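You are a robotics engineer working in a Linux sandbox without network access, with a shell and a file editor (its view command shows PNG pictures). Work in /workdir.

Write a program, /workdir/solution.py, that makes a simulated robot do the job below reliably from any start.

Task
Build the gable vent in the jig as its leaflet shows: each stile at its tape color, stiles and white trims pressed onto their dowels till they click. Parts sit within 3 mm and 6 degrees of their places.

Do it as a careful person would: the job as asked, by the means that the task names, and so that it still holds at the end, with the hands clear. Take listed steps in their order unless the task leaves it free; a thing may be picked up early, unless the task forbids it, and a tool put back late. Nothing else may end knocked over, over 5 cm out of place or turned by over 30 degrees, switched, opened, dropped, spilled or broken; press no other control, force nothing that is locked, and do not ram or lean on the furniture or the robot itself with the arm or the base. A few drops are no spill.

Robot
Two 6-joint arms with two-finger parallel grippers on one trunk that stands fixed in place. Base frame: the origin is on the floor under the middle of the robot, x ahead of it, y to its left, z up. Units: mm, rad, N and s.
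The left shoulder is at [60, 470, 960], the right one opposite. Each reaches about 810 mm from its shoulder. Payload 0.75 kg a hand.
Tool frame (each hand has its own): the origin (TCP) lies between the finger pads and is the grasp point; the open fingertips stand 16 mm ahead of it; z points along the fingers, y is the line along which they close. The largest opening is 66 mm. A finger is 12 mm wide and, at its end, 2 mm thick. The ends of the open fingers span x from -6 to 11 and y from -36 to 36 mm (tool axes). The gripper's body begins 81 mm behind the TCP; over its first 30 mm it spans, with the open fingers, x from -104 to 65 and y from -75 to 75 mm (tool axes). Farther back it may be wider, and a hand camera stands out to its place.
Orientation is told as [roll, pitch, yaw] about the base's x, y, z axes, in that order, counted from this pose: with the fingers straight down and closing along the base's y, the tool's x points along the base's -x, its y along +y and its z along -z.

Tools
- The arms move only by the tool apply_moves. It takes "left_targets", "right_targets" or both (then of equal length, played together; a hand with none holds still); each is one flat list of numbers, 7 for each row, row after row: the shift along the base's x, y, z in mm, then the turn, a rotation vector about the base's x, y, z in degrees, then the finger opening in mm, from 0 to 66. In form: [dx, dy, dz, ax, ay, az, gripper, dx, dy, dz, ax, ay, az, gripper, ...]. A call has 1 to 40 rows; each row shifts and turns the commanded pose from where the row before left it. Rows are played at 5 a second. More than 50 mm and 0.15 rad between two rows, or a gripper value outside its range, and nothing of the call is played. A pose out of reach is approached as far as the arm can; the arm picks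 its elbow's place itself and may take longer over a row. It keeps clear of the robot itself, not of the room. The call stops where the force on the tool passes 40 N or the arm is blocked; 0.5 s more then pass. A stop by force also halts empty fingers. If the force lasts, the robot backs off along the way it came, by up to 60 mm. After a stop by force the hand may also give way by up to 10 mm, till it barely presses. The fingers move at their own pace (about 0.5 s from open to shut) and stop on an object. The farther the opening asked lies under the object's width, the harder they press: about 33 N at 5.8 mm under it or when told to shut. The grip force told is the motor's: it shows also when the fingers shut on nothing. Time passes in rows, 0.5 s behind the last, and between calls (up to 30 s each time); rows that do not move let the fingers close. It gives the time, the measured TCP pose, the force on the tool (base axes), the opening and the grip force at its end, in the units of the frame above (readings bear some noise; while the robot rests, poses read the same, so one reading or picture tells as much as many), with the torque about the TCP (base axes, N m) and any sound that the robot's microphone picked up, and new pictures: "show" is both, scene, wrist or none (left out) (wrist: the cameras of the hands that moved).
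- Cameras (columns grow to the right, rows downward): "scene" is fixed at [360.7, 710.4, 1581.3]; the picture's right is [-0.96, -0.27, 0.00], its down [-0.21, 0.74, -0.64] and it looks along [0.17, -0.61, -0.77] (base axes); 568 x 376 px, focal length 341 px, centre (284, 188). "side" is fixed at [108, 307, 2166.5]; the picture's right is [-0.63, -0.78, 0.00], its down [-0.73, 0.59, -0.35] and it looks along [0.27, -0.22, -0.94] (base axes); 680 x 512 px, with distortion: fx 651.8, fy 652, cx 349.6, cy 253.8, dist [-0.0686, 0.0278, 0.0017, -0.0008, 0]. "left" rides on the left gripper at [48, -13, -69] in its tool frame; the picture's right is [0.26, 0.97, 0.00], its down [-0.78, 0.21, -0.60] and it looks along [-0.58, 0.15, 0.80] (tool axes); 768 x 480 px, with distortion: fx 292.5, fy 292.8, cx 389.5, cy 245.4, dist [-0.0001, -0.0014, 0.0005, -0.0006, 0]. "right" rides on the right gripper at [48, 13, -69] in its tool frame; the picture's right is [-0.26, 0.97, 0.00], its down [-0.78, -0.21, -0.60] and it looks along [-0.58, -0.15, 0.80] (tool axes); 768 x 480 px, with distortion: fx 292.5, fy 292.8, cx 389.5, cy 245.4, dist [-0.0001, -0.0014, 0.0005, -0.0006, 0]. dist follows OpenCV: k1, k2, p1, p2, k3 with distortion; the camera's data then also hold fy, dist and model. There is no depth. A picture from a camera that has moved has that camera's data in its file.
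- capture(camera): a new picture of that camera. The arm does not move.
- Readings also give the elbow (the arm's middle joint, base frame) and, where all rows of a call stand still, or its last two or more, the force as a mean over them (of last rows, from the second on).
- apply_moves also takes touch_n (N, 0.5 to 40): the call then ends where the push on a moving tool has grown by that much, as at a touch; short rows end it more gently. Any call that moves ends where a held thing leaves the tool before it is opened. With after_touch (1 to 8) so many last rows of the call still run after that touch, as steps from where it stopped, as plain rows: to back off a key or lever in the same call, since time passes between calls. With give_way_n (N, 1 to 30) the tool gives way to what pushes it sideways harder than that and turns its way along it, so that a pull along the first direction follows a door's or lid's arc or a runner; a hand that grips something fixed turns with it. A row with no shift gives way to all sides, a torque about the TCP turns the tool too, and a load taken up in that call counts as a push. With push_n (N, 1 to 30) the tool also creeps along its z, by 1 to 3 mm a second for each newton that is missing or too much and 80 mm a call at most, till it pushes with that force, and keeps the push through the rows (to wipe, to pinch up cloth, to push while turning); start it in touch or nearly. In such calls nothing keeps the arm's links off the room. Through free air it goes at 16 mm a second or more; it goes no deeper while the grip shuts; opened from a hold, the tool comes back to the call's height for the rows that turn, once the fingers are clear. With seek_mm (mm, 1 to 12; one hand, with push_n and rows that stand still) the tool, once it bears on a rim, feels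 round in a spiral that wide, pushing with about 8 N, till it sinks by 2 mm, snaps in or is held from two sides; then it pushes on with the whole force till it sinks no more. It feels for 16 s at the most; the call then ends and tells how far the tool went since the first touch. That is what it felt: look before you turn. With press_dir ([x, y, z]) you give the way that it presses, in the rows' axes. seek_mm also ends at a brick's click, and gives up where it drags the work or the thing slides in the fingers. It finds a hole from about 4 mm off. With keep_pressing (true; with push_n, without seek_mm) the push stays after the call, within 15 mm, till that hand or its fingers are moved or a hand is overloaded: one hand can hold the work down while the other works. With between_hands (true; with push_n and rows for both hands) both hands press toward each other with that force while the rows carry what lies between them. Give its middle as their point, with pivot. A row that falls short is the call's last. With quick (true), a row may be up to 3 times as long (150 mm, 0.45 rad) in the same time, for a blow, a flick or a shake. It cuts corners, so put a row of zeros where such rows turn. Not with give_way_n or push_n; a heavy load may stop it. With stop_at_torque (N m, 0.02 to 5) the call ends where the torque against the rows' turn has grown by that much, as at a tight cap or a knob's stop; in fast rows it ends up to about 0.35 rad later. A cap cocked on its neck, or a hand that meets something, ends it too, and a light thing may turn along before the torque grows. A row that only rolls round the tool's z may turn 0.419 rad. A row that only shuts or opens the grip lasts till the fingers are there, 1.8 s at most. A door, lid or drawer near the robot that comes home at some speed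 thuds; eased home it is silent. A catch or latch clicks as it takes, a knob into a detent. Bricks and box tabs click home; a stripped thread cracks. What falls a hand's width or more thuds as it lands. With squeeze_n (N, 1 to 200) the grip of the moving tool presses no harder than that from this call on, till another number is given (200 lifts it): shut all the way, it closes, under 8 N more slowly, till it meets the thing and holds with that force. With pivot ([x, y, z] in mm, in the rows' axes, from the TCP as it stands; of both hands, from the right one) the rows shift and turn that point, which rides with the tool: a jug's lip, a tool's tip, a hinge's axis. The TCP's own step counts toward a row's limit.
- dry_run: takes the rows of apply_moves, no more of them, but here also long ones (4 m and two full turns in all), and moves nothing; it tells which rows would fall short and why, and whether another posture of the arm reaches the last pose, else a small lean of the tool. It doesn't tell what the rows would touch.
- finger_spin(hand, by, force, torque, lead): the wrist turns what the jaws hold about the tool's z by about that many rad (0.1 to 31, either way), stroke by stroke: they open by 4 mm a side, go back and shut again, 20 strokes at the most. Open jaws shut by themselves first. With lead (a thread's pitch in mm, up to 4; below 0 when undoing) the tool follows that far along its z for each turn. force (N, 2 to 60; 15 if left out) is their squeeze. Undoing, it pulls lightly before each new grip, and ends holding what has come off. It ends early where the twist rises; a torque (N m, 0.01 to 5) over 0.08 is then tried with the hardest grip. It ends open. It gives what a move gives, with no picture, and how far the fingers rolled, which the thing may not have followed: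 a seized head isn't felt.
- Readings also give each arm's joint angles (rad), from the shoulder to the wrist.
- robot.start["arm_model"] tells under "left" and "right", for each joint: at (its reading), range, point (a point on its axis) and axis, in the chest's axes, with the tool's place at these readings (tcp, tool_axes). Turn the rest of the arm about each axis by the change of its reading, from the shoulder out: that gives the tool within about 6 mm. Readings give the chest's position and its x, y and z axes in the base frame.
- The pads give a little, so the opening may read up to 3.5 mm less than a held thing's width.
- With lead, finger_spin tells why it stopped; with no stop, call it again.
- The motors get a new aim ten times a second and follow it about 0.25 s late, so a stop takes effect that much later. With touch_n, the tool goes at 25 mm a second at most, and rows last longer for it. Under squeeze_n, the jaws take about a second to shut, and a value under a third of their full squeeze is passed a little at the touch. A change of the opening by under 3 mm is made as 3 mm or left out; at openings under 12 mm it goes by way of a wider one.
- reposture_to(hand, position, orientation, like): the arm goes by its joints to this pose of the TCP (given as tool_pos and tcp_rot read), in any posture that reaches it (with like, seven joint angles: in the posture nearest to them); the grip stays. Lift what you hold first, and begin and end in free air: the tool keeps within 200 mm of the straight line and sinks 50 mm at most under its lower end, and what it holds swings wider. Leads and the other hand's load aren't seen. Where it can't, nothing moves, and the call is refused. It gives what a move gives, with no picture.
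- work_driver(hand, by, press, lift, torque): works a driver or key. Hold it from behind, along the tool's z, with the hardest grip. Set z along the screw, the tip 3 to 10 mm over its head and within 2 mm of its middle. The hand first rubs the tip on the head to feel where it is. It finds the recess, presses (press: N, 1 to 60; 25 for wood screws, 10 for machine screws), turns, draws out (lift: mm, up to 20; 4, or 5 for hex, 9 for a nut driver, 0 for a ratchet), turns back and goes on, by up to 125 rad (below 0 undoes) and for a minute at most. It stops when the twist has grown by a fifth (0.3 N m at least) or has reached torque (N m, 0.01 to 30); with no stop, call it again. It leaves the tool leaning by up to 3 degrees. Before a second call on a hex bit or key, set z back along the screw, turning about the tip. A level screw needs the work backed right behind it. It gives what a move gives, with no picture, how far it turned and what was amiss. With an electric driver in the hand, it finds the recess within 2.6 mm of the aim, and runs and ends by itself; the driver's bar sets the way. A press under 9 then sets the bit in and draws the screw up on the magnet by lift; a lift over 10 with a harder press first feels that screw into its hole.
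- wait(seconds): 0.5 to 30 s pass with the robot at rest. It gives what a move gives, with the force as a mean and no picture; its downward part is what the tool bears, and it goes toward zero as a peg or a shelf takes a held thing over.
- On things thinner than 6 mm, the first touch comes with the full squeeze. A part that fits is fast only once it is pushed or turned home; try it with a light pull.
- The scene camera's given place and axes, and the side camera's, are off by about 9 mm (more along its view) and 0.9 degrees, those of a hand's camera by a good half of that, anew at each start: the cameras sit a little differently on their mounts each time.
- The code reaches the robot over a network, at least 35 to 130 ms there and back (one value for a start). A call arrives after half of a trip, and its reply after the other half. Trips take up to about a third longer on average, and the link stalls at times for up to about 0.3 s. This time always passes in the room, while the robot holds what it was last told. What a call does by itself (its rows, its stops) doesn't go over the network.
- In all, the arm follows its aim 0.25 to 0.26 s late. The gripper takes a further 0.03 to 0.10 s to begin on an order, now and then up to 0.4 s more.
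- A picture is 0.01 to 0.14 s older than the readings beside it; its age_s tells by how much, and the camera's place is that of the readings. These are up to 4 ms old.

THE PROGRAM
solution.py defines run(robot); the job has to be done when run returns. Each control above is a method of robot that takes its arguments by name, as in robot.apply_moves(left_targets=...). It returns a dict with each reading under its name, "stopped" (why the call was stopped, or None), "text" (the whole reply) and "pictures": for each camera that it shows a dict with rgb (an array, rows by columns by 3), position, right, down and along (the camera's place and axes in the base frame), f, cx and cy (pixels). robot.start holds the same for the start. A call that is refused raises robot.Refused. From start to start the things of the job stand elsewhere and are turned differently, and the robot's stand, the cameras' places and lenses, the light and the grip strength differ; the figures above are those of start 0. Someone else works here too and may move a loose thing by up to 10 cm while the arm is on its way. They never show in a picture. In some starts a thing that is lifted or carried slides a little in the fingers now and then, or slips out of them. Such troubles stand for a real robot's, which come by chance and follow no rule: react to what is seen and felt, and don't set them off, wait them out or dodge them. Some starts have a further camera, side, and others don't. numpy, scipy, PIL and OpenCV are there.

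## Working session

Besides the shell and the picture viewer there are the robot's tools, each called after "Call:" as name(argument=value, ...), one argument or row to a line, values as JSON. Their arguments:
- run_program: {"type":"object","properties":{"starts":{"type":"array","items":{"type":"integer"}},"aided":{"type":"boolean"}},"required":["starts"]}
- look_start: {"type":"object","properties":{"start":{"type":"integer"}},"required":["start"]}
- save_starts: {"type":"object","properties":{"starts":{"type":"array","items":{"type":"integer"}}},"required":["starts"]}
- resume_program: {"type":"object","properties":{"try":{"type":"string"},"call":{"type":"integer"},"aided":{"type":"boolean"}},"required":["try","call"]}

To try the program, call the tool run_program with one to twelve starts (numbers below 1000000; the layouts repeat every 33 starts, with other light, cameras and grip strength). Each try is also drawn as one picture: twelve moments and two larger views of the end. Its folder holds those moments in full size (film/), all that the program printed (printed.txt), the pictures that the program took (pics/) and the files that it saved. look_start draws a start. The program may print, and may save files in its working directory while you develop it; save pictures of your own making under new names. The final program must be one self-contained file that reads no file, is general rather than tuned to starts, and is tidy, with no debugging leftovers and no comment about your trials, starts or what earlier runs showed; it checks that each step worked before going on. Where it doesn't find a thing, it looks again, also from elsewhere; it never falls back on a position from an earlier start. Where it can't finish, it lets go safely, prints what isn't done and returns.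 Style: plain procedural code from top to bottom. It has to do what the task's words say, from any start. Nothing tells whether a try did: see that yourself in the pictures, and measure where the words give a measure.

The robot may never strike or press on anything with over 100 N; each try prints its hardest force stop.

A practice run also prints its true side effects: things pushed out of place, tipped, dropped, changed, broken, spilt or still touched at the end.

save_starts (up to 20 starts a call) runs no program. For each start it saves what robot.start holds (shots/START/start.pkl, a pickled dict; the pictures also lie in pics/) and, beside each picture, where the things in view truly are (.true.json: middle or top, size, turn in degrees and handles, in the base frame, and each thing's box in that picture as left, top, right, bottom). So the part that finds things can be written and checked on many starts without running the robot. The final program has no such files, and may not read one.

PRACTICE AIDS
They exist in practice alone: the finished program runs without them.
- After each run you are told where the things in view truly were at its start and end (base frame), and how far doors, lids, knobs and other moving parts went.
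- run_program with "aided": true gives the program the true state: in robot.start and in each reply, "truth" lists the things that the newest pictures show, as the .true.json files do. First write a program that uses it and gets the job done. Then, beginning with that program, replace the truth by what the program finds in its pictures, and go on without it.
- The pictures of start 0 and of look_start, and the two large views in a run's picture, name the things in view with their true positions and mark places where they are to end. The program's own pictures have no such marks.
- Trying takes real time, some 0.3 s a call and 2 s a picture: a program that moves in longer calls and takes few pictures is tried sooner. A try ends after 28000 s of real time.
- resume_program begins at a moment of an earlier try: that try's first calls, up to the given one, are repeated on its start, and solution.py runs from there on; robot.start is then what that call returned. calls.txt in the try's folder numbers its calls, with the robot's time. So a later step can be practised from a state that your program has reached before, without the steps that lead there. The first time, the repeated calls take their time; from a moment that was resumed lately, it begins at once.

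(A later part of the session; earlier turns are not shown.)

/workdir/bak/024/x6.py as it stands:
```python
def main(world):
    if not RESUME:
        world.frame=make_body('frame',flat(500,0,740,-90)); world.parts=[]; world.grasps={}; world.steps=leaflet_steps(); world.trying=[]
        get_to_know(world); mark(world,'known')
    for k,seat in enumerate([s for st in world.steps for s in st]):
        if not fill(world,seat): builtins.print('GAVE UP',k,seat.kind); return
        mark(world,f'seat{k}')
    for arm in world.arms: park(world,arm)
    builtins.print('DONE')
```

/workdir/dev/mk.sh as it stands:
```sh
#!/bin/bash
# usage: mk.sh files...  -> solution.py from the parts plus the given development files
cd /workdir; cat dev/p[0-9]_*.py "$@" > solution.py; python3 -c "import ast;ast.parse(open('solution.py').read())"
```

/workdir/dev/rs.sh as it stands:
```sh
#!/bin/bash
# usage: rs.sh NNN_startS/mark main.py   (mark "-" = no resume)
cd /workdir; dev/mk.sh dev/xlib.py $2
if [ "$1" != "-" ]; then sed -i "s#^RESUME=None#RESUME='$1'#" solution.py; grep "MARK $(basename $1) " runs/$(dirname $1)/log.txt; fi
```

```bash
cd /workdir; cat dev/p5_move.py; cat dev/x6.py dev/xlib.py
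```

```text
# ---------------------------------------------------------------- keeping clear

def finger_corners(opening, side, back=-81.0, grow=0.0):
    return np.array([(x * (5 + 0.22 * (FINGER_TIP - z) + grow), side * (opening / 2 + y), z + (z > 0) * grow)
                     for z in (FINGER_TIP, back) for x in (-1, 1)
                     for y in (-grow, 2.1 + 0.366 * (FINGER_TIP - z) + grow)])


def finger_balls(opening):
    """Points (x, y, z, radius) that outline the two fingers."""
    balls = []
    for z in (16, 9, 2, -6, -15, -26, -38, -52, -67):
        half, thick = 5 + 0.22 * (FINGER_TIP - z), 2.1 + 0.366 * (FINGER_TIP - z)
        r = thick / 2
        for x in (-max(half - r, 0.4 * half), max(half - r, 0.4 * half)):
            balls += [(x, side * (opening / 2 + r), z - (z > 15) * r, r) for side in (-1, 1)]
    return np.array(balls)


BODY_BALLS = np.array([(0, y, -103, 27) for y in (-56, -28, 0, 28, 56)]
                      + [(x, 0, z, 28) for x in (-82, -45) for z in (-104, -130)]
                      + [(50, 0, -76, 25), (42, 0, -108, 25), (0, 0, -140, 38), (0, 0, -175, 40)], float)


def part_balls(shape):
    size = shape.hi - shape.lo
    r = size.min() / 2
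    spots = [np.linspace(lo + r, hi - r, int(np.ceil((hi - lo - 2 * r) / max(1.5 * r, 14))) + 1)
             for lo, hi in zip(shape.lo, shape.hi)]
    points = np.stack(np.meshgrid(*spots), -1).reshape(-1, 3)
    return np.column_stack([points, np.full(len(points), 1.15 * r)])


def placed_balls(T, balls):
    centres = balls[:, :3] @ np.swapaxes(T[..., :3, :3], -1, -2) + T[..., None, :3, 3]
    return np.concatenate([centres, np.broadcast_to(balls[:, 3:], centres.shape[:-1] + (1,))], -1)


def hand_balls(opening, held=None, hold=None):
    balls = [finger_balls(opening), BODY_BALLS]
    if held is not None:
        balls.append(placed_balls(hold, part_balls(held.shape)))
    return np.vstack(balls)


def arm_balls(arm, q, hand):
    """Balls over the hand (given in tool axes) and the arm's links, for joint readings q."""
    elbow, wrist, T = chain(arm, q + arm.offsets)
    links = [wrist + t * (elbow - wrist) for t in (0, 0.25, 0.5, 0.75, 1)] + [0.75 * elbow + 0.25 * arm.shoulder]
    links = carry(arm.base, np.stack(links, -2))
    links = np.concatenate([links, np.full(links.shape[:-1] + (1,), 48.0)], -1)
    return np.concatenate([placed_balls(arm.base @ T, hand), links], -2)


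def boxes_of(bodies):
    """The bodies' bounding boxes, ready for box_clearance."""
    rows = [(b.T[:3, :3], carry(b.T, (lo + hi) / 2), (hi - lo) / 2) for b in bodies for lo, hi in b.shape.boxes]
    return Bag(axes=np.hstack([R for R, _, _ in rows]), middle=np.concatenate([c @ R for R, c, _ in rows]),
               half=np.concatenate([h for _, _, h in rows]))


def box_clearance(balls, boxes):
    d = np.abs(balls[..., :3].astype(np.float32) @ boxes.axes.astype(np.float32) - boxes.middle.astype(np.float32))
    d = (d - boxes.half.astype(np.float32)).reshape(d.shape[:-1] + (-1, 3))
    deepest = np.maximum(np.maximum(d[..., 0], d[..., 1]), d[..., 2])
    d = np.maximum(d, 0) ** 2
    d = np.sqrt(d[..., 0] + d[..., 1] + d[..., 2]) + np.minimum(deepest, 0)
    return (d.min(-1) - balls[..., 3]).min(-1)


def ball_clearance(balls, others):
    d2 = (balls[..., :3] ** 2).sum(-1)[..., None] + (others[:, :3] ** 2).sum(-1) - 2 * balls[..., :3] @ others[:, :3].T
    return ((np.sqrt(np.maximum(d2, 0)) - others[:, 3]).min(-1) - balls[..., 3]).min(-1)


def other_arm(world, arm):
    return world.arms[1] if arm is world.arms[0] else world.arms[0]


def standing(world, but=()):
    """All that stands or lies about, apart from what the hands hold."""
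    skip = {id(b) for b in but} | {id(arm.held) for arm in world.arms}
    return [b for b in world.fixtures + world.parts if id(b) not in skip]


def room_clearance(world, balls, but=()):
    return np.minimum(box_clearance(balls, boxes_of(standing(world, but))), (balls[..., 2] - balls[..., 3]).min(-1) - TABLE_Z)


def own_balls(arm, q=None):
    return arm_balls(arm, arm.q if q is None else q, hand_balls(max(arm.opening, arm.grip), arm.held, arm.hold))


def clearance(world, arm, q):
    """Room (mm) round an arm and its load at joint readings q, from the other arm too."""
    balls, other = own_balls(arm, q), other_arm(world, arm)
    taken = own_balls(other, np.array([other.q] + other.claims)).reshape(-1, 4)
    return np.minimum(room_clearance(world, balls), ball_clearance(balls, taken))


def may_swivel(kind, width):
    """Whether the grip is on a dowel round which the part would swing if it were tilted."""
    return ("stile" in kind) & (width < 7)


def route(world, arm, goal, margin=25.0, tilt=22.0):
    """Corners of a way in joint space that keeps clear of everything, or None."""
    ends = np.array([arm.q, goal])
    end_room, end_tools = clearance(world, arm, ends), tool_at(arm, ends)
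    keep_level = arm.held is not None and may_swivel(arm.held.kind, arm.width)

    def clear(a, b):
        q = np.linspace(a, b, int(np.abs((b - a) * LEVERS).sum() / 25) + 2)
        tools = tool_at(arm, q)
        if keep_level and (tools @ arm.hold)[:, 2, 2].min() < np.cos(np.radians(tilt)):
            return False
        away = np.linalg.norm(tools[:, None, :3, 3] - end_tools[:, :3, 3], axis=2)
        need = np.minimum(margin, (end_room - 3 + 0.15 * away).min(1))
        return all((clearance(world, arm, q[k::4]) >= need[k::4]).all() for k in range(min(4, len(q))))

    if clear(*ends):
        return [goal]
    sides = []
    for end in ends:
        T = tool_at(arm, end)
        moved = [shift(0, 0, up) @ T @ shift(0, 0, -back) for up, back in ((50, 0), (0, 70), (50, 70), (120, 60), (60, 160))]
        sides.append([end] + [q for q in joints_for(arm, np.array(moved)) if leeway(q) > 0 and clear(end, q)])
    pairs = sorted(((i + j, i, j) for i in range(len(sides[0])) for j in range(len(sides[1]))))[1:]
    for _, i, j in pairs:
        if clear(sides[0][i], sides[1][j]):
            return [sides[0][i]] * (i > 0) + [sides[1][j]] * (j > 0) + [goal]
    for size in np.linspace(0.2, 1.0, 120):
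        i, j = (int(world.dice.integers(len(s))) for s in sides)
        via = ends[0] + world.dice.random(6) * (ends[1] - ends[0]) + size * world.dice.normal([0, -0.4, 0.1, 0, 0, 0], 0.4)
        if keep_level:
            midway = between(*end_tools, [world.dice.uniform(0.3, 0.7)])[0]
            via = joints_for(arm, shift(size * world.dice.normal((0, 0, 80), 50)) @ midway)
        if leeway(via) > 0 and clear(sides[0][i], via) and clear(via, sides[1][j]):
            return [sides[0][i]] * (i > 0) + [via] + [sides[1][j]] * (j > 0) + [goal]
    return None


# ---------------------------------------------------------------- moving
# A joint stands off its command by its sag and, against its way of moving, by the play that friction gives it.

PLAY = np.array([4.0, 10.0, 6.5, 1.5, 1.0, 3.0]) / 1000


class Setback(Exception):
    """A step did not go as planned."""


def note_reply(world, reply):
    for arm in world.arms:
        take_readings(arm, reply)
        if arm.held is not None:
            arm.held.T = tool_at(arm) @ arm.hold


def send(world, arm, aims, **options):
    """Plays commanded poses, one a row. Gives the reason if the robot stopped early."""
    rows, last = [], arm.aim
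    for T in aims:
        step = np.r_[T[:3, 3] - last[:3, 3], np.degrees(rotvec(T @ inv(last)))]
        n = int(max(np.linalg.norm(step[:3]) / 48, np.linalg.norm(step[3:]) / 8.3)) + 1
        rows += [np.r_[step / n, arm.grip]] * n
        last = T
    for first in range(0, len(rows), 40):
        targets = {arm.side + "_targets": np.concatenate(rows[first:first + 40]).tolist()}
        reply = world.robot.apply_moves(**targets, **options)
        note_reply(world, reply)
        world.snaps += sum(line.count("snap") + line.count("click") for line in reply["text"].splitlines() if line.startswith("heard"))
        if reply["stopped"]:
            arm.aim, arm.unsure = arm.read.copy(), True
            return reply["stopped"]
        if "out of reach" in reply["text"]:
            guess_command(arm)
            return "out of reach"
    arm.aim = last
    if "push_n" in options:
        guess_command(arm)
    return None


def usual_sag(q):
    upper, fore = np.sin(q[..., 1] + 0.2), np.sin(q[..., 1] + q[..., 2])
    none = np.zeros_like(upper)
    return -np.stack([none, 7 * upper + 11 * fore, 14 * fore, none, none, none], -1) / 1000


def follow(world, arm, path, learn=0.5):
    """Takes the joints through these readings, one a row, allowing for sag and play."""
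    start, way, last, aims = arm.q, arm.way, arm.q, []
    for q in path:
        way, last = np.where(np.abs(q - last) * LEVERS > 0.1, np.sign(q - last), way), q
        aims.append(q + usual_sag(q) + arm.sag + way * PLAY)
    aims = np.array(aims)
    aims[:, 2] = np.maximum(aims[:, 2], 0.25)
    stopped = send(world, arm, chain(arm, aims)[2])
    world.log.append((arm.side, start, path[-1], arm.q, solve(arm, arm.aim), way, arm.force, stopped))  #dev
    for hand in world.arms:
        if hand.held is not None and hand.opening < min(hand.width, np.min(hand.held.shape.hi - hand.held.shape.lo)) - 4.2:
            part, hand.held = hand.held, None
            part.astray = True
            raise Setback("the %s has slipped out of the %s hand" % (part.kind, hand.side))
    if stopped:
        raise Setback(stopped)
    arm.way = way
    arm.sag = np.clip(arm.sag + learn * (path[-1] - arm.q), -0.02, 0.02)


def eased(n):
    t = np.arange(1, n + 1) / n
    return 0.5 * t + 0.5 * t * t * (3 - 2 * t)


def swing(world, arm, goal):
    """Moves to joint readings on a straight line in joint space."""
    if arm.unsure:
        take_command(world, arm)
    poses = tool_at(arm, np.linspace(arm.q, goal, 9))
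    far, turn = np.sum([gap(a, b) for a, b in zip(poses, poses[1:])], 0)
    pace = 1.0 if arm.held is None else 0.7
    n = int(max(far / 36, turn / 6.2) / pace) + 1
    follow(world, arm, arm.q + eased(n)[:, None] * (goal - arm.q))
    arm.unsure |= gap(tool_at(arm), poses[-1])[0] > 9 or np.abs(arm.q - goal).max() > 0.035


def travel(world, arm, T):
    """Takes the tool to a pose in free air, round whatever is in the way."""
    goal = joints_for(arm, T)
    if leeway(goal) < -0.03:
        raise Setback("out of reach")
    make_room(world, arm, [T])
    corners = route(world, arm, goal)
    if corners is None:
        park(world, other_arm(world, arm))
        corners = route(world, arm, goal) or route(world, arm, goal, 10.0, 40.0) or route(world, arm, goal, 10.0, 180.0)
    if corners is None:
        raise Setback("no free way")
    for q in corners:
        swing(world, arm, q)


def park(world, arm):
    """Draws an arm back to its own side."""
    outward = 1 if arm.side == "left" else -1
    rest = np.array([-0.25 * outward, -0.25, 1.85, 0, 1.5, 0])
    for q in route(world, arm, rest) or route(world, arm, rest, 10.0) or []:
        swing(world, arm, q)


def between(A, B, t):
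    step = np.r_[B[:3, 3] - A[:3, 3], rotvec(B @ inv(A))]
    return np.array([nudged(A, k * step, A[:3, 3]) for k in t])


def glide(world, arm, *poses, pace=12.0, learn=0.5):
    """Moves the tool on straight lines through these poses, by so many mm a row."""
    corners, lines = [tool_at(arm), *poses], []
    for A, B in zip(corners, corners[1:]):
        far, turn = gap(A, B)
        lines.append(between(A, B, eased(int(max(far, 3 * turn) / pace) + 1)))
    path = joints_for(arm, np.concatenate(lines))
    if np.abs(np.diff(np.vstack([arm.q, path]), axis=0)).max() > 0.6:
        raise Setback("the wrist would have to turn over")
    follow(world, arm, path, learn)


def tool_miss(arm, T):
    """How far the fingers, or the ends of what they hold, are from where they would be with the tool at T."""
    spots = np.array([(-15.0, 0, 0), (15, 0, 16)])
    if arm.held is not None:
        spots = carry(arm.hold, [arm.held.shape.lo * (0.7, 0, 0), arm.held.shape.hi * (0.7, 0, 0)])
    return np.linalg.norm(carry(tool_at(arm), spots) - carry(T, spots), axis=1).max()


def settle(world, arm, T, within=0.9, tries=6):
    """Corrects the joints till the tool stands at T. Gives what is left of the miss."""
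    goal = joints_for(arm, T)
    for _ in range(tries):
        if tool_miss(arm, T) < within:
            break
        follow(world, arm, [goal], learn=0.5)
    return tool_miss(arm, T)


def hover(world, arm, T, within=1.2, pace=8.0):
    """Glides to a pose in free air and makes sure that the tool has got there."""
    for _ in range(2):
        if arm.unsure:
            take_command(world, arm)
        glide(world, arm, T, pace=pace)
        if settle(world, arm, T, within, 4) < within + 1.5:
            return
        arm.unsure = True
    raise Setback("the %s hand does not get to its place" % arm.side)


def set_grip(world, arm, opening, **options):
    arm.grip = float(np.clip(opening, 0, WIDE_OPEN))
    send(world, arm, [arm.aim] * 3, **options)


def guess_command(arm):
    arm.aim = chain(arm, arm.q + usual_sag(arm.q) + arm.sag)[2]
    arm.unsure = True


def take_command(world, arm):
    """Makes the commanded pose a known one that leaves the arm where it is."""
    arm.sag = np.zeros(6)
    guess_command(arm)
    angles = Rotation.from_matrix(arm.aim[:3, :3] @ np.diag([-1.0, 1.0, -1.0])).as_euler("xyz")
    try:
        note_reply(world, world.robot.reposture_to(hand=arm.side, position=arm.aim[:3, 3].tolist(),
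                                                   orientation=angles.tolist(), like=list(arm.joints)))
    except world.robot.Refused:
        print("      reposture refused")  #dev
        return
    arm.unsure = False


def make_room(world, arm, tools):
    """Draws the other arm back if it is in the way of these tool poses."""
    other = other_arm(world, arm)
    if other.held is None and ball_clearance(own_balls(arm, joints_for(arm, np.array(tools))), own_balls(other)).min() < 25:
        park(world, other)
def main(world):
    if not RESUME:
        get_to_know(world); mark(world,'known')
    for k,seat in enumerate([s for st in world.steps for s in st]):
        if not fill(world,seat): builtins.print('GAVE UP',k,seat.kind); break
        mark(world,f'seat{k}')
    else: builtins.print('DONE')
    finish(world)

# ================= development helpers
import pickle, time, builtins
_LOG=open('log.txt','w',buffering=1)
def print(*a): builtins.print(*a,file=_LOG)
np.set_printoptions(precision=2, suppress=True, linewidth=200)
NAMES={'screen frame':'frame','blue taped stile':'blue stile','green taped stile':'green stile','cedar slat':'slat','slat rack':'rack','gable vent leaflet':'leaflet'}
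def truth_list(t): return t['things'] if isinstance(t,dict) else t
def dev_world(robot):
    world=make_world(robot); world.log=[]; world.n=0; world.steps=leaflet_steps()
    world.truth=truth_list(robot.start['truth']) if robot.start.get('truth') else None
    world.note=make_note(world)
    return world
def dump(world,name):
    w=Bag(**{k:v for k,v in vars(world).items() if k not in('robot','note')}); w.grasps={}
    pickle.dump(w,open(name,'wb'))
def overlay(view, res=None, bodies=(), sc=1.0, crop=None):
    im=view.rgb[:,:,::-1].copy()
    im=np.where(view.free[...,None]>0.99,im,im//2+np.array([40,0,0],np.uint8))
    im=cv2.resize(im,None,fx=sc,fy=sc,interpolation=cv2.INTER_CUBIC)
    es=[e for e in res.edges if e.view is view] if res is not None else [visible_edges(view,b,bodies) for b in bodies]
    for e in es:
        if not len(e.at): continue
        px=project(view,view.T,carry(e.body.T,e.at))[0]
        hit=getattr(e,'hit',np.ones(len(px)))
        for p,hh in zip(px,hit):
            q=(p+0.5)*sc-0.5
            cv2.circle(im,(int(q[0]*16),int(q[1]*16)),int(16*0.8),(255,255,0) if hh>0.12 else (255,0,255),-1,cv2.LINE_AA,4)
    if crop: im=im[int(crop[1]*sc):int(crop[3]*sc),int(crop[0]*sc):int(crop[2]*sc)]
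    return im

import re
RESUME=None
class Counting:
    def __init__(s,r): s.r=r; s.n=0; s.start=r.start; s.Refused=r.Refused
    def __getattr__(s,k):
        def f(**kw):
            s.n+=1; r=getattr(s.r,k)(**kw)
            x=[l for l in r.get('text','').split('\n') if l and not re.match(r'(time|left_|right_|chest|left joints|right joints|truth)',l)] if k not in('capture','dry_run') else []
            if x: print('  >>',s.n,' | '.join(x)[:260])
            return r
        return f
def mark(world,name):
    world.calls=world.robot.n; dump(world,name+'.pkl'); print('MARK',name,world.calls)
def make_note(world):
    def note(name,view,result,*more):
        world.n+=1
        print('  ',world.n,name,*[m if isinstance(m,str) else np.round(m,2) for m in more])
        cv2.imwrite(f'v{world.n:03d}_{name}.jpg',overlay(view,result))
    return note
def run(robot):
    robot=Counting(robot)
    if RESUME:
        world=pickle.load(open('/workdir/runs/'+RESUME+'.pkl','rb')); world.robot=robot; robot.n=world.calls; world.note=make_note(world)
    else: world=dev_world(robot)
    try: main(world)
    except Exception:
        import traceback; print(traceback.format_exc(limit=-4)); builtins.print('EXCEPTION')
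    dump(world,'world.pkl')
def part_of(world,kind,k=0): return [p for p in world.parts if p.kind==kind][k]
def err6(A,B): D=inv(B)@A; return np.r_[D[:3,3],np.degrees(rotvec(D))].round(1)
def truth_now(world,kind):
    r=world.robot.capture(camera='scene')
    return [(np.round(t['centre']).tolist(),round(t['yaw']),np.round(t['foot_top_z']).tolist()) for t in truth_list(r.get('truth') or []) if NAMES.get(t['name'],t['name'])==kind]
def save_view(v,name): pickle.dump(dict(rgb=v.rgb,T=v.T,free=v.free>0.5,side=v.arm.side,q=v.q,lens=v.arm.lens,opening=v.opening),open(name+'.pkl','wb'))
def xviews(world,arm,c,dist,tilts,n,name,sight=False):
    Q=view_points(world,arm,np.array(c,float),dist,tilts,3000); E=(tool_at(arm,Q)@arm.mount)[:,:3,3]; chosen=[0]
    for k in range(n-1): chosen.append(np.argmax(np.linalg.norm(E[:,None]-E[chosen],axis=2).min(1)))
    for k,i in enumerate(chosen):
        try: travel(world,arm,tool_at(arm,Q[i]))
        except Setback as e: print('skip',e); continue
        save_view(take_view(world,arm),f'{name}{k:02d}')
def dump_fit(world,part,starts,views,prior,anchors):
    B=[part,*anchors]+[b for b in standing(world,[part,*anchors]) if b.solid]
    pickle.dump(dict(bodies=[(b.kind,b.T) for b in B],anchors=len(anchors),starts=starts,prior=prior,views=[dict(rgb=cv2.imencode('.png',v.rgb)[1],T=v.T,free=np.packbits(v.free>0.5),side=v.arm.side,q=v.q,lens=v.arm.lens,opening=v.opening) for v in views]),open(f'f{world.n+1:03d}.pkl','wb'))
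def gtxt(G,g):
    T=G.T[g]; tip=carry(T,(0,0,8)); return f"w{G.width[g]:.0f}x{tip[0]:.0f}a{np.degrees(np.arctan2(T[0,2],-T[2,2])):.0f}"
def seats(): return [(s.kind,s.T) for st in leaflet_steps() for s in st]
def pack(v): return dict(rgb=cv2.imencode('.png',v.rgb)[1],T=v.T,free=np.packbits(v.free>0.5),side=v.arm.side,q=v.q,lens=v.arm.lens,opening=v.opening)
def dump_search(world,part,views,area):
    pickle.dump(dict(bodies=[(b.kind,b.T) for b in [part]+[b for b in standing(world) if b.solid]],area=area,truth=truth_now(world,part.kind),views=[pack(v) for v in views]),open(f's{world.n+1:03d}.pkl','wb'))
```

```bash
cd /workdir; cat dev/p6_look.py dev/p8_plan.py
```

```text
# ---------------------------------------------------------------- looking with the hands' cameras

def blank_out(view, points):
    """Marks what a convex thing with these corners covers as unusable in the view."""
    local = carry(inv(view.T), points)
    near, far = local[local[:, 2] < 8], local[local[:, 2] >= 8]
    if len(far):
        t = (far[:, None, 2:] - 8) / (far[:, None, 2:] - near[None, :, 2:])
        local = np.vstack([far, (far[:, None] + t * (near[None] - far[:, None])).reshape(-1, 3)])
        pixels = local[:, :2] / local[:, 2:] * (view.fx, view.fy) + (view.cx, view.cy)
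        cv2.fillConvexPoly(view.free, cv2.convexHull(np.clip(pixels, -9000, 9000).astype(np.int32)), 0.0)


def mask_arms(world, view):
    view.free[:] = 1
    view.free[:4] = view.free[-4:] = view.free[:, :4] = view.free[:, -4:] = 0
    tool = view.T @ inv(view.arm.mount)
    for side in (-1, 1):
        blank_out(view, carry(tool, finger_corners(view.opening, side, -50.0, 1.5)))
        blank_out(view, carry(tool, box(-30, 30, side * (view.opening / 2 + 2), side * (view.opening / 2 + 42), -85, -48)))
    other = other_arm(world, view.arm)
    for side in (-1, 1):
        blank_out(view, carry(tool_at(other), finger_corners(other.opening, side, grow=2.0)))
    for ball in arm_balls(other, other.q, BODY_BALLS):
        blank_out(view, ball[:3] + 1.1 * ball[3] * BALL_CORNERS)


BALL_CORNERS = unit([(x, y, z) for x in (-1, 0, 1) for y in (-1, 0, 1) for z in (-1, 0, 1) if x or y or z])


def take_view(world, arm):
    view = make_view(world.robot.capture(camera=arm.side)["pictures"][arm.side])
    view.arm, view.q, view.opening, view.T = arm, arm.q, arm.opening, tool_at(arm) @ arm.mount
    mask_arms(world, view)
    return view


def camera_towards(arm, eyes, target, rolls, above=20.0):
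    """Tool poses with the camera at the eyes, seeing the target so many degrees above the picture's middle."""
    along = unit(target - eyes)
    down = unit(EX - along * along[..., :1])
    T = np.zeros(eyes.shape[:-1] + (4, 4))
    T[..., :3, :3] = np.stack([np.cross(down, along), down, along], -1) @ turns(2, np.radians(rolls))
    T[..., :3, 3], T[..., 3, 3] = eyes, 1
    return T @ spin(EX, -above) @ inv(arm.mount)


def imagined_view(world, arm, q):
    view = Bag(**arm.lens, arm=arm, opening=arm.grip, T=tool_at(arm, q) @ arm.mount)
    view.free = np.ones((view.h, view.w), np.float32)
    mask_arms(world, view)
    return view


def insight(world, view, body, centre):
    """How much a view would tell about a body's pose, as an information matrix."""
    e = visible_edges(view, body, [b for b in world.fixtures + world.parts if b.solid], 8.0)
    if len(e.at) < 4:
        return np.zeros((6, 6))
    draw_edges(e)
    rates = edge_rates(e, centre)
    return rates.T @ (rates * (e.weight * np.where(e.outline, 0.25, 0.08))[:, None])


def doubt_left(information, body):
    """The rms error (mm) at the ends of a body that this information leaves."""
    spread = np.linalg.inv(information + np.diag([0.1] * 3 + [800.0] * 3))
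    reach = cross_matrix(0.6 * body.shape.hi[0] * body.T[:3, 0])
    return np.sqrt(np.trace(spread[:3, :3] + reach @ spread[3:, 3:] @ reach.T + 200 * spread[3:, 3:]))


def view_points(world, arm, target, distances, tilts=(5, 75), count=900):
    """Joint readings with room round the arm from which its camera sees the target."""
    tilt, bearing = np.radians(world.dice.uniform(*tilts, count)), world.dice.uniform(0, 2 * np.pi, count)
    eyes = target + world.dice.uniform(*distances, (count, 1)) * np.column_stack(
        [np.sin(tilt) * np.cos(bearing), np.sin(tilt) * np.sin(bearing), np.cos(tilt)])
    q = joints_for(arm, camera_towards(arm, eyes, target, world.dice.uniform(-180, 180, count)))
    q = q[(leeway(q) > 0.04) & (np.abs(q[:, 3]) < 1.9) & (q[:, 4] > 0.35)]
    return q[clearance(world, arm, q) > 28] if len(q) else q


def go_and_look(world, arm, body, earlier=(), against=None, distances=(130, 300)):
    """Takes a picture from where it tells most about a body's pose, beyond what earlier views tell."""
    centre = middle_of(body)
    known = sum((insight(world, v, body, centre) for v in earlier), np.zeros((6, 6)))
    options = []
    for q in [arm.q] + list(view_points(world, arm, centre, distances)[:40]):
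        view = imagined_view(world, arm, q)
        information = insight(world, view, body, centre)
        if against is not None:
            anchor = sum(insight(world, view, b, centre) for b in against) + np.diag([0.4] * 3 + [2e4] * 3)
            information = information - information @ np.linalg.solve(information + anchor, information)
        options.append((doubt_left(known + information, body) * (1 + 0.03 * np.abs(q - arm.q).max()), len(options), q))
    for _, index, q in sorted(options)[:6]:
        corners = route(world, arm, q) if index else []
        if corners is not None:
            for corner in corners:
                swing(world, arm, corner)
            break
    return take_view(world, arm)


def finger_shape():
    shape = build_shape([(finger_corners(WIDE_OPEN, side, -12.0), DARK) for side in (-1, 1)])
    keep = np.r_[np.flatnonzero(shape.at[:, 2] > -11.9), np.repeat(np.flatnonzero(shape.at[:, 2] > 15.9), 3)]
    for field in ("at", "along", "n1", "n2", "stuff", "bevel"):
        setattr(shape, field, getattr(shape, field)[keep])
    return shape


def measure_fingers(arm, views):
    """Finds the open fingertips in the hand's own pictures, which ties the camera to the tool."""
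    views = [Bag(**{**vars(v), "T": np.eye(4), "free": np.ones_like(v.free)}) for v in views]
    best = None
    for depth in (-7, 0, 7):
        fingers = Bag(shape=finger_shape(), T=inv(arm.mount))
        prior = tie(fingers, (5, 0.5))
        fingers.T = shift(0, 0, depth) @ fingers.T
        result = fit(views, [fingers], [prior], (14, 10, 6, 3, 1.5, 1))
        if support(result)[0] > 0.6 and (best is None or result.total > best):
            best, arm.fingers_seen = result.total, inv(fingers.T)


def sight_frame(world, view, doubt=(10, 5)):
    """Measures a view's pose against the frame. Gives whether that worked."""
    start = view.T
    widths = (12, 8, 5, 3, 1.5, 1, 0.6, 0.6)
    result = fit([view], [world.frame], [tie(view, doubt, about=(0, 0, 85))], widths, [b for b in standing(world, [world.frame]) if b.solid])
    share, count = support(result)
    world.note("sight", view, result, share, count, result.strain)  #dev
    if share < 0.55 or count < 120 or result.strain > 40:
        view.T = start
        return False
    note_sight(world, view, result)
    return True


FINE = (1.8, 1.2, 0.8, 0.5)
COARSE = (6, 4, 2.5, 1.5, 0.8, 0.5)


def view_tie(view):
    return tie(view, (1.4, 0.3), about=(0, 0, 85))


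def built(world, but=None):
    return [world.frame] + [p for p in world.parts if p.placed and p is not but]


def fit_from(world, part, starts, views, prior, anchors=(), enough=0.75):
    """Fits a part from several first guesses and keeps the best. Gives the share of its edges found.

    With anchors, the views are corrected by what they show of those; without, the first view is taken as it is."""
    told, best = [v.T for v in views], None
    dump_fit(world, part, starts, views, prior, anchors)  #dev
    others = [b for b in standing(world, [part, *anchors]) if b.solid]
    for start, widths in [(starts[0], FINE)] + [(start, COARSE) for start in starts]:
        part.T = start
        for view, T in zip(views, told):
            view.T = T
        ties = [tie(part, **prior)] + [view_tie(v) for v in views[not anchors:]]
        result = fit(views, [part, *anchors], ties, widths, others)
        share, count = support(result, part)
        merit = share * min(1, count / 60) - result.strain / 400 - 0.03 * (start is not starts[0])
        if best is None or merit > best[0]:
            best = merit, part.T, [v.T for v in views]
            kept = result, share, count, result.strain  #dev
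        if merit > enough:
            break
    part.T = best[1]
    for view, T in zip(views, best[2]):
        view.T = T
    for view in views:  #dev
        world.note("fit", view, kept[0], part.kind, view.arm.side, *support(kept[0], part, view), *kept[1:])  #dev
    return best[0]


def slipped_poses(arm, far):
    """Poses that the held part would have after sliding or turning between the pads, a little or far."""
    part, tool = arm.held, tool_at(arm)
    slides = [(0, 0, 0), (0, 0, 8), (0, 0, -8), (0, 8, 0), (10, 0, 0), (-10, 0, 0), (0, 8, 16), (0, 8, -16), (0, 16, 0),
              (0, 0, 26), (0, 0, -26)] + far * [(0, 6, side * turn) for turn in (38, 50, 65, 80) for side in (-1, 1)]
    poses = [tool @ shift(x, 0, z + 6) @ spin(EY, turn) @ shift(0, 0, -6) @ arm.hold for x, z, turn in slides]
    grip = carry(inv(arm.hold), (0, 0, 10))
    if far and arm.width < 7:
        poses += [poses[0] @ shift(grip) @ spin(EZ, turn) @ shift(-grip) for turn in range(12, 360, 12)]
    elif far:
        poses += [poses[0] @ shift(x, 0, 0) for x in range(-104, 105, 13) if abs(grip[0] - x) < part.shape.hi[0]]
    return poses


def see_held(world, arm, views, anchors=()):
    """Measures how the part sits in the hand. After a setback, every way in which it may have slipped is tried."""
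    part, tool, grasp = arm.held, tool_at(arm), inv(arm.hold)
    skew = 1.5 if arm.opening > 7 else 4.0
    prior = dict(sigma=(4, 2, 4, skew, 5, skew), about=grasp[:3, 3], axes=grasp[:3, :3])
    wary, arm.wary = arm.wary, False
    if fit_from(world, part, slipped_poses(arm, wary), views, prior, anchors, 0.93 if wary else 0.72) < 0.42:
        part.T, arm.unseen = tool @ arm.hold, arm.unseen + 1
        raise Setback("the %s is not seen in the hand" % part.kind)
    print("      hold change", err6(part.T, tool @ arm.hold))  #dev
    arm.hold, arm.unseen = inv(tool) @ part.T, 0


# ---------------------------------------------------------------- where the parts go

def make_seat(kind, T, depth, clicks=False):
    """A place in the frame's axes. The part goes in along its own z, and is guided over the last `depth` mm."""
    return Bag(kind=kind, T=T, depth=depth, clicks=clicks, part=None, tries=0, snaps=0, pushes=0)


def leaflet_steps():
    """The seats, step by step; within a step the ones that others would hinder come first."""
    top, across = FRAME_H + STILE_H, spin(EZ, 90)
    slot = shift(0, 0, FRAME_H) @ spin(EY, -SLAT_LEAN) @ shift(0, 0, 4 * np.tan(np.radians(SLAT_LEAN))) @ across
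    return [
        [make_seat(kind, shift(0, y, FRAME_H), 14.0, True) for kind, y in (("green stile", 79), ("blue stile", -79))],
        [make_seat("end board", shift(x, 0, FRAME_H) @ across, STILE_H) for x in (END_SLOT_X, -END_SLOT_X)],
        [make_seat("slat", shift(x, 0, 0) @ slot, 57.5) for x in SLOT_X[::-1]],
        [make_seat("long trim", shift(0, y, top), DOWEL_H, True) for y in (DOWEL_Y, -DOWEL_Y)],
        [make_seat("short trim", shift(x, 0, top) @ across, DOWEL_H, True) for x in (END_SLOT_X, -END_SLOT_X)]]


def twins(kind):
    """Turns after which a part looks and fits the same."""
    middle = (SHAPES[kind].lo + SHAPES[kind].hi) / 2
    axes = [] if "stile" in kind else [EX, EY, EZ] if kind == "slat" else [EZ]
    return [np.eye(4)] + [shift(middle) @ spin(axis, 180) @ shift(-middle) for axis in axes]


# ---------------------------------------------------------------- ways to hold a part

def grasp_at(tip, approach, closing, width, cost):
    """The grasp with the fingertips at a point, and the same with the hand turned round."""
    return [(pose(np.column_stack([np.cross(y, approach), y, approach]), tip - FINGER_TIP * approach), width, cost)
            for y in (closing, -closing)]


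def face_grasps(shape, closing, angles, step):
    """Grasps on two opposite faces; `closing` is the part's axis between them."""
    size, middle, up = shape.hi - shape.lo, (shape.lo + shape.hi) / 2, 3 - closing
    weight = 4.5e-6 * size.prod()
    rows = []
    for angle in np.radians(angles):
        approach = np.sin(angle) * EX - np.cos(angle) * np.eye(3)[up]
        for depth in (28.0, 17.0) if size[up] > 40 and np.cos(angle) > 0.5 and closing == 1 else (min(28.0, size[up] - 4),):
            rise = -np.cos(angle) * (depth - size[up] / 2)
            length = min(30.0, (size[up] / 2 - rise * np.sign(np.cos(angle))) / max(abs(np.cos(angle)), 0.01))
            for x in np.arange(-6, 7) * step:
                tip = middle + (x + 0.5 * length * approach[0]) * EX + rise * np.eye(3)[up]
                strain = weight * abs(x) / (5.5 * length + 44)
                if max(abs(tip[0]), abs(x) + 0.5 * length * abs(approach[0])) < size[0] / 2 - 7 and strain < 0.9:
                    cost = 8 * strain ** 2 + abs(x) / 80 + (30 - length) / 20 + 0.6 * (depth < 20)
                    rows += grasp_at(tip, approach, np.eye(3)[closing], size[closing], cost)
    return rows


def dowel_grasps(shape):
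    """Grasps on a dowel, which leave the hand free to lean any way."""
    rows = []
    for lo, hi in shape.boxes[1:]:
        for bearing in np.radians(np.arange(0, 360, 15)):
            for lean in np.radians([35, 50, 62]):
                level = np.array([np.cos(bearing), np.sin(bearing), 0])
                approach = np.sin(lean) * level - np.cos(lean) * EZ
                tip = np.r_[(lo + hi)[:2] / 2, lo[2] + 1.5 + 5 * np.sin(lean)] + 4 * level
                strain = 4.5e-6 * (shape.hi - shape.lo).prod() * abs(tip[0]) * (abs(level[0]) / 60 + 1 / 260)
                if strain < 0.9:
                    rows += grasp_at(tip, approach, np.cross(EZ, level), 6.0, 5 + 8 * strain ** 2)
    return rows


def make_grasps(kind):
    shape = SHAPES[kind]
    step = 20.0 if shape.hi[0] > 100 else 18.0
    rows = face_grasps(shape, 1, list(range(-70, 71, 10)) + [90, -90, 120, -120, 150, -150, 180], step)
    rows += [(T, width, cost + 1) for T, width, cost in face_grasps(shape, 2, range(0, 360, 30), 2 * step)]
    rows += dowel_grasps(shape)
    T, width, cost = (np.array(column) for column in zip(*rows))
    keep = box_clearance(placed_balls(T, BODY_BALLS), boxes_of([make_body(kind)])) > 6
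    return Bag(T=T[keep], width=width[keep], cost=cost[keep], penalty=np.zeros((2, keep.sum())), passes=None)


def grasp_distances(grasps, T):
    return (np.linalg.norm(grasps.T[:, :3, 3] - T[:3, 3], axis=1)
            + 50 * np.linalg.norm(grasps.T[:, :3, :3] - T[:3, :3], axis=(1, 2)))


def grasps_of(world, kind):
    if kind not in world.grasps:
        world.grasps[kind] = make_grasps(kind)
    return world.grasps[kind]


# ---------------------------------------------------------------- planning the way from hand to hand

FINGER_GAP = 4.0
BACK_OFF = 45.0


def posture_cost(q):
    room = leeway(q)
    return np.where(room > 0, 2.5 * ramp(-room, -0.22, 0) ** 2 + ramp(np.abs(q[..., 3]), 1.2, 2.9), np.inf)


def reach_cost(arm, tools, *others):
    """Joint readings and cost for tool poses from which the tool also has to glide to the other poses."""
    q = joints_for(arm, tools)
    cost = posture_cost(q)
    for other in others:
        beside = joints_for(arm, other)
        cost = np.where(np.abs(beside - q).max(-1) < 0.7, np.maximum(cost, posture_cost(beside)), np.inf)
    return q, cost


def hand_room(world, arm, q, openings, but):
    """Room round the empty hand and its arm; the hand's body counts as a little larger than it is."""
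    room = np.zeros(len(q))
    for opening in np.unique(openings):
        hand = np.vstack([finger_balls(opening), BODY_BALLS + (0, 0, 0, 5)])
        for rows in np.array_split(np.flatnonzero(openings == opening), len(q) // 1500 + 1):
            room[rows] = room_clearance(world, arm_balls(arm, q[rows], hand), but) if len(rows) else 0
    return room


def resting_costs(world, arm, part, poses):
    """Cost of each grasp for taking the part up from, or setting it down at, each of these poses."""
    grasps = grasps_of(world, part.kind)
    tools = np.array(poses)[:, None] @ grasps.T
    q, cost = reach_cost(arm, tools, shift(0, 0, 40) @ tools, tools @ shift(0, 0, -BACK_OFF))
    ok = np.isfinite(cost) & (tools[..., 2, 2] < -0.2) & (np.abs(tools[..., 2, 1]) < 0.6)
    openings = np.broadcast_to(np.minimum(grasps.width + 2 * FINGER_GAP, WIDE_OPEN), ok.shape)[ok]
    room = np.full(ok.shape, -1.0)
    room[ok] = hand_room(world, arm, q[ok], openings, [part])
    return np.where(room > 0.3, cost + 1.5 * ramp(-room, -2.2, 0), np.inf)


def entries(seat):
    """The ways to leave a part in its seat, as (tilt, height, cost).

    A long part that no hand can hold level over its dowels is hung on their tips, tilted towards the robot."""
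    heights = (1.0, 4.0) if seat.clicks else np.arange(2, seat.depth - 18, 6)
    tilts = {"long trim": (6, 12, 18, 24), "green stile": (6, 12), "blue stile": (6, 12)}.get(seat.kind, ())
    return ([(0, h, 2.5 * h / seat.depth) for h in heights]
            + [(side * t, seat.depth - 5.0, 3 + t / 5) for t in tilts for side in (-1, 1)])


def tilted(world, seat, tilt):
    return world.frame.T @ seat.T @ shift(0, 0, seat.depth) @ spin(EX, tilt) @ shift(0, 0, -seat.depth)


def seating_costs(world, arm, part, seat):
    """For each grasp: the cost of seating the part, with the twin and tilt to use and the height at which to let go."""
    grasps = grasps_of(world, part.kind)
    best = Bag(cost=np.full(len(grasps.T), np.inf), entry=np.zeros((len(grasps.T), 3)))
    for k, twin in enumerate(twins(part.kind)):
        for tilt, height, extra in entries(seat):
            place = tilted(world, seat, tilt)
            tools = place @ shift(0, 0, height) @ twin @ grasps.T
            q, cost = reach_cost(arm, tools, place @ shift(0, 0, seat.depth + 10) @ twin @ grasps.T, tools @ shift(0, 0, -BACK_OFF))
            rows = np.flatnonzero((cost + extra < best.cost) & (tools[:, :3, 2] @ place[:3, 2] < -0.2))
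            rows = rows[hand_room(world, arm, q[rows], grasps.width[rows] + 6, [part]) > 1.0]
            best.cost[rows], best.entry[rows] = cost[rows] + extra, (k, tilt, height)
    return best


def rough_hand(opening):
    fingers = [(0, side * (opening / 2 + 0.18 * (FINGER_TIP - z)), z, 6 + 0.24 * (FINGER_TIP - z))
               for side in (-1, 1) for z in (10, -4, -22, -46)]
    return np.vstack([fingers, BODY_BALLS[[0, 2, 4, 5, 7, 9, 10, 12]] + (0, 0, 0, 8)])


def as_seated(world, poses):
    """Which of these poses are about level and lie along the frame."""
    return (poses[:, 2, 2] > 0.99) & (poses[:, :3, 0] @ world.frame.T[:3, 0] > 0.93)


def find_passes(world, kind):
    """Which left grasp can take over from which right one, and at which poses of the part."""
    grasps, count = grasps_of(world, kind), 700
    x = world.frame.T[0, 3]
    poses = np.tile(np.eye(4), (count, 1, 1))
    poses[:, :3, :3] = Rotation.from_quat(world.dice.normal(size=(count, 4))).as_matrix()
    poses[::10, :3, :3] = world.frame.T[:3, :3] @ turns(2, world.dice.uniform(-0.3, 0.3, count // 10))
    poses[:, :3, 3] = world.dice.uniform((x - 90, -120, 880), (x + 20, 120, 990), (count, 3))
    poses = poses @ shift(-(SHAPES[kind].lo + SHAPES[kind].hi) / 2)
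    poses = poses[placed_balls(poses, part_balls(SHAPES[kind]))[..., 2].min(1) > 850]
    tools = poses[:, None] @ grasps.T
    usable = (carry_tools(tools, -120)[..., 2] > 890) & (as_seated(world, poses)[:, None] | ~may_swivel(kind, grasps.width))
    fits = [usable & (leeway(joints_for(arm, tools)) > 0.12) for arm in world.arms]
    ways = fits[0].T.astype(np.float32) @ fits[1].astype(np.float32)
    hands = np.array([placed_balls(T, rough_hand(min(w + 20, WIDE_OPEN))) for T, w in zip(grasps.T, grasps.width)], np.float32)
    hands[..., :3] -= hands[..., :3].mean((0, 1))
    room = np.full(ways.shape, -1.0)
    for i in range(len(hands)):
        room[i, ways[i] > 1] = ball_clearance(hands[ways[i] > 1], hands[i]) if (ways[i] > 1).any() else []
    return Bag(poses=poses, fits=fits, cost=np.where(room > 6, 3 + 3 / np.maximum(ways, 1) + ramp(-room, -16, -6), np.inf))


def carry_tools(tools, z):
    return tools[..., :3, 3] + z * tools[..., :3, 2]


def free_places(world, part, rests, count):
    """Poses in which the part could be set down on the table, clear of everything."""
    x, balls = world.frame.T[0, 3], part_balls(part.shape)
    poses = np.array([flat(x + dx, y, 0, yaw) @ rest for rest in rests
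                      for dx in (-80, -20, 40) for y in range(-540, 541, 60) for yaw in range(0, 360, 30)])
    spots = placed_balls(poses, balls)
    good = (box_clearance(spots, boxes_of(standing(world, [part]))) > 22) & (spots[..., 0].min(1) > x - 125)
    return world.dice.permutation(poses[good])[:count]


def plan_ways(world, part, seat, by_table):
    """For each arm and grasp: what it costs to get the part seated from there, directly or after a change of grasp."""
    grasps = grasps_of(world, part.kind)
    if grasps.passes is None:
        grasps.passes = find_passes(world, part.kind)
    seating, holding = [seating_costs(world, arm, part, seat) for arm in world.arms], grasps.cost + grasps.penalty
    ways = Bag(seating=seating, direct=np.array([s.cost for s in seating]) + 2 * holding, regrasp=np.full(holding.shape, np.inf),
               move=np.full(holding.shape, "", object), choice=np.zeros(holding.shape, int))
    ways.cost = ways.direct.copy()

    def offer(a, move, costs):
        total = costs.min(1) + holding[a]
        better = total < ways.regrasp[a]
        ways.regrasp[a, better], ways.move[a, better], ways.choice[a, better] = total[better], move, costs.argmin(1)[better]
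        ways.cost[a] = np.minimum(ways.direct[a], ways.regrasp[a])

    ways.places = free_places(world, part, resting_poses(part.kind)[:1], 260) if by_table else []
    resting = [resting_costs(world, arm, part, ways.places) for arm in world.arms] if len(ways.places) else None
    for _ in range(3):
        offer(0, "pass", grasps.passes.cost + ways.cost[1])
        offer(1, "pass", grasps.passes.cost.T + ways.cost[0])
        if resting is not None:
            onward = np.min([(resting[a] + ways.cost[a]).min(1) for a in (0, 1)], 0)
            for a in (0, 1):
                offer(a, "set down", resting[a].T + onward + 4)
    return ways


def skewed_poses(part):
    """The part's pose and, with their costs, poses into which closing fingers would turn it on the table."""
    free = part.rack is None and "stile" not in part.kind and corners_of(part)[:, 2].max() < TABLE_Z + 24
    skews = (0, -14, 14, -27, 27) if free else (0,)
    centre = middle_of(part)
    return [shift(centre) @ spin(EZ, skew) @ shift(-centre) @ part.T for skew in skews], np.abs(skews) / 4.0


def plan_pick(world, parts, ways):
    """The cheapest way to take up one of the parts."""
    best = Bag(cost=np.inf)
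    for part in parts:
        poses, extra = skewed_poses(part)
        for a, arm in enumerate(world.arms):
            costs = resting_costs(world, arm, part, poses) + ways.cost[a] + extra[:, None]
            k, g = np.unravel_index(np.argmin(costs), costs.shape)
            if costs[k, g] < best.cost:
                best = Bag(cost=costs[k, g], part=part, arm=arm, grasp=g, skew=heading(poses[k] @ inv(part.T)))
    return best
```

```bash
cd /workdir; dev/rs.sh - dev/x6.py; mkdir -p bak/028; cp dev/p*.py bak/028/; tail -12 solution.py
```

```text
def seats(): return [(s.kind,s.T) for st in leaflet_steps() for s in st]
def pack(v): return dict(rgb=cv2.imencode('.png',v.rgb)[1],T=v.T,free=np.packbits(v.free>0.5),side=v.arm.side,q=v.q,lens=v.arm.lens,opening=v.opening)
def dump_search(world,part,views,area):
    pickle.dump(dict(bodies=[(b.kind,b.T) for b in [part]+[b for b in standing(world) if b.solid]],area=area,truth=truth_now(world,part.kind),views=[pack(v) for v in views]),open(f's{world.n+1:03d}.pkl','wb'))
def main(world):
    if not RESUME:
        get_to_know(world); mark(world,'known')
    for k,seat in enumerate([s for st in world.steps for s in st]):
        if not fill(world,seat): builtins.print('GAVE UP',k,seat.kind); break
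        mark(world,f'seat{k}')
    else: builtins.print('DONE')
    finish(world)
```

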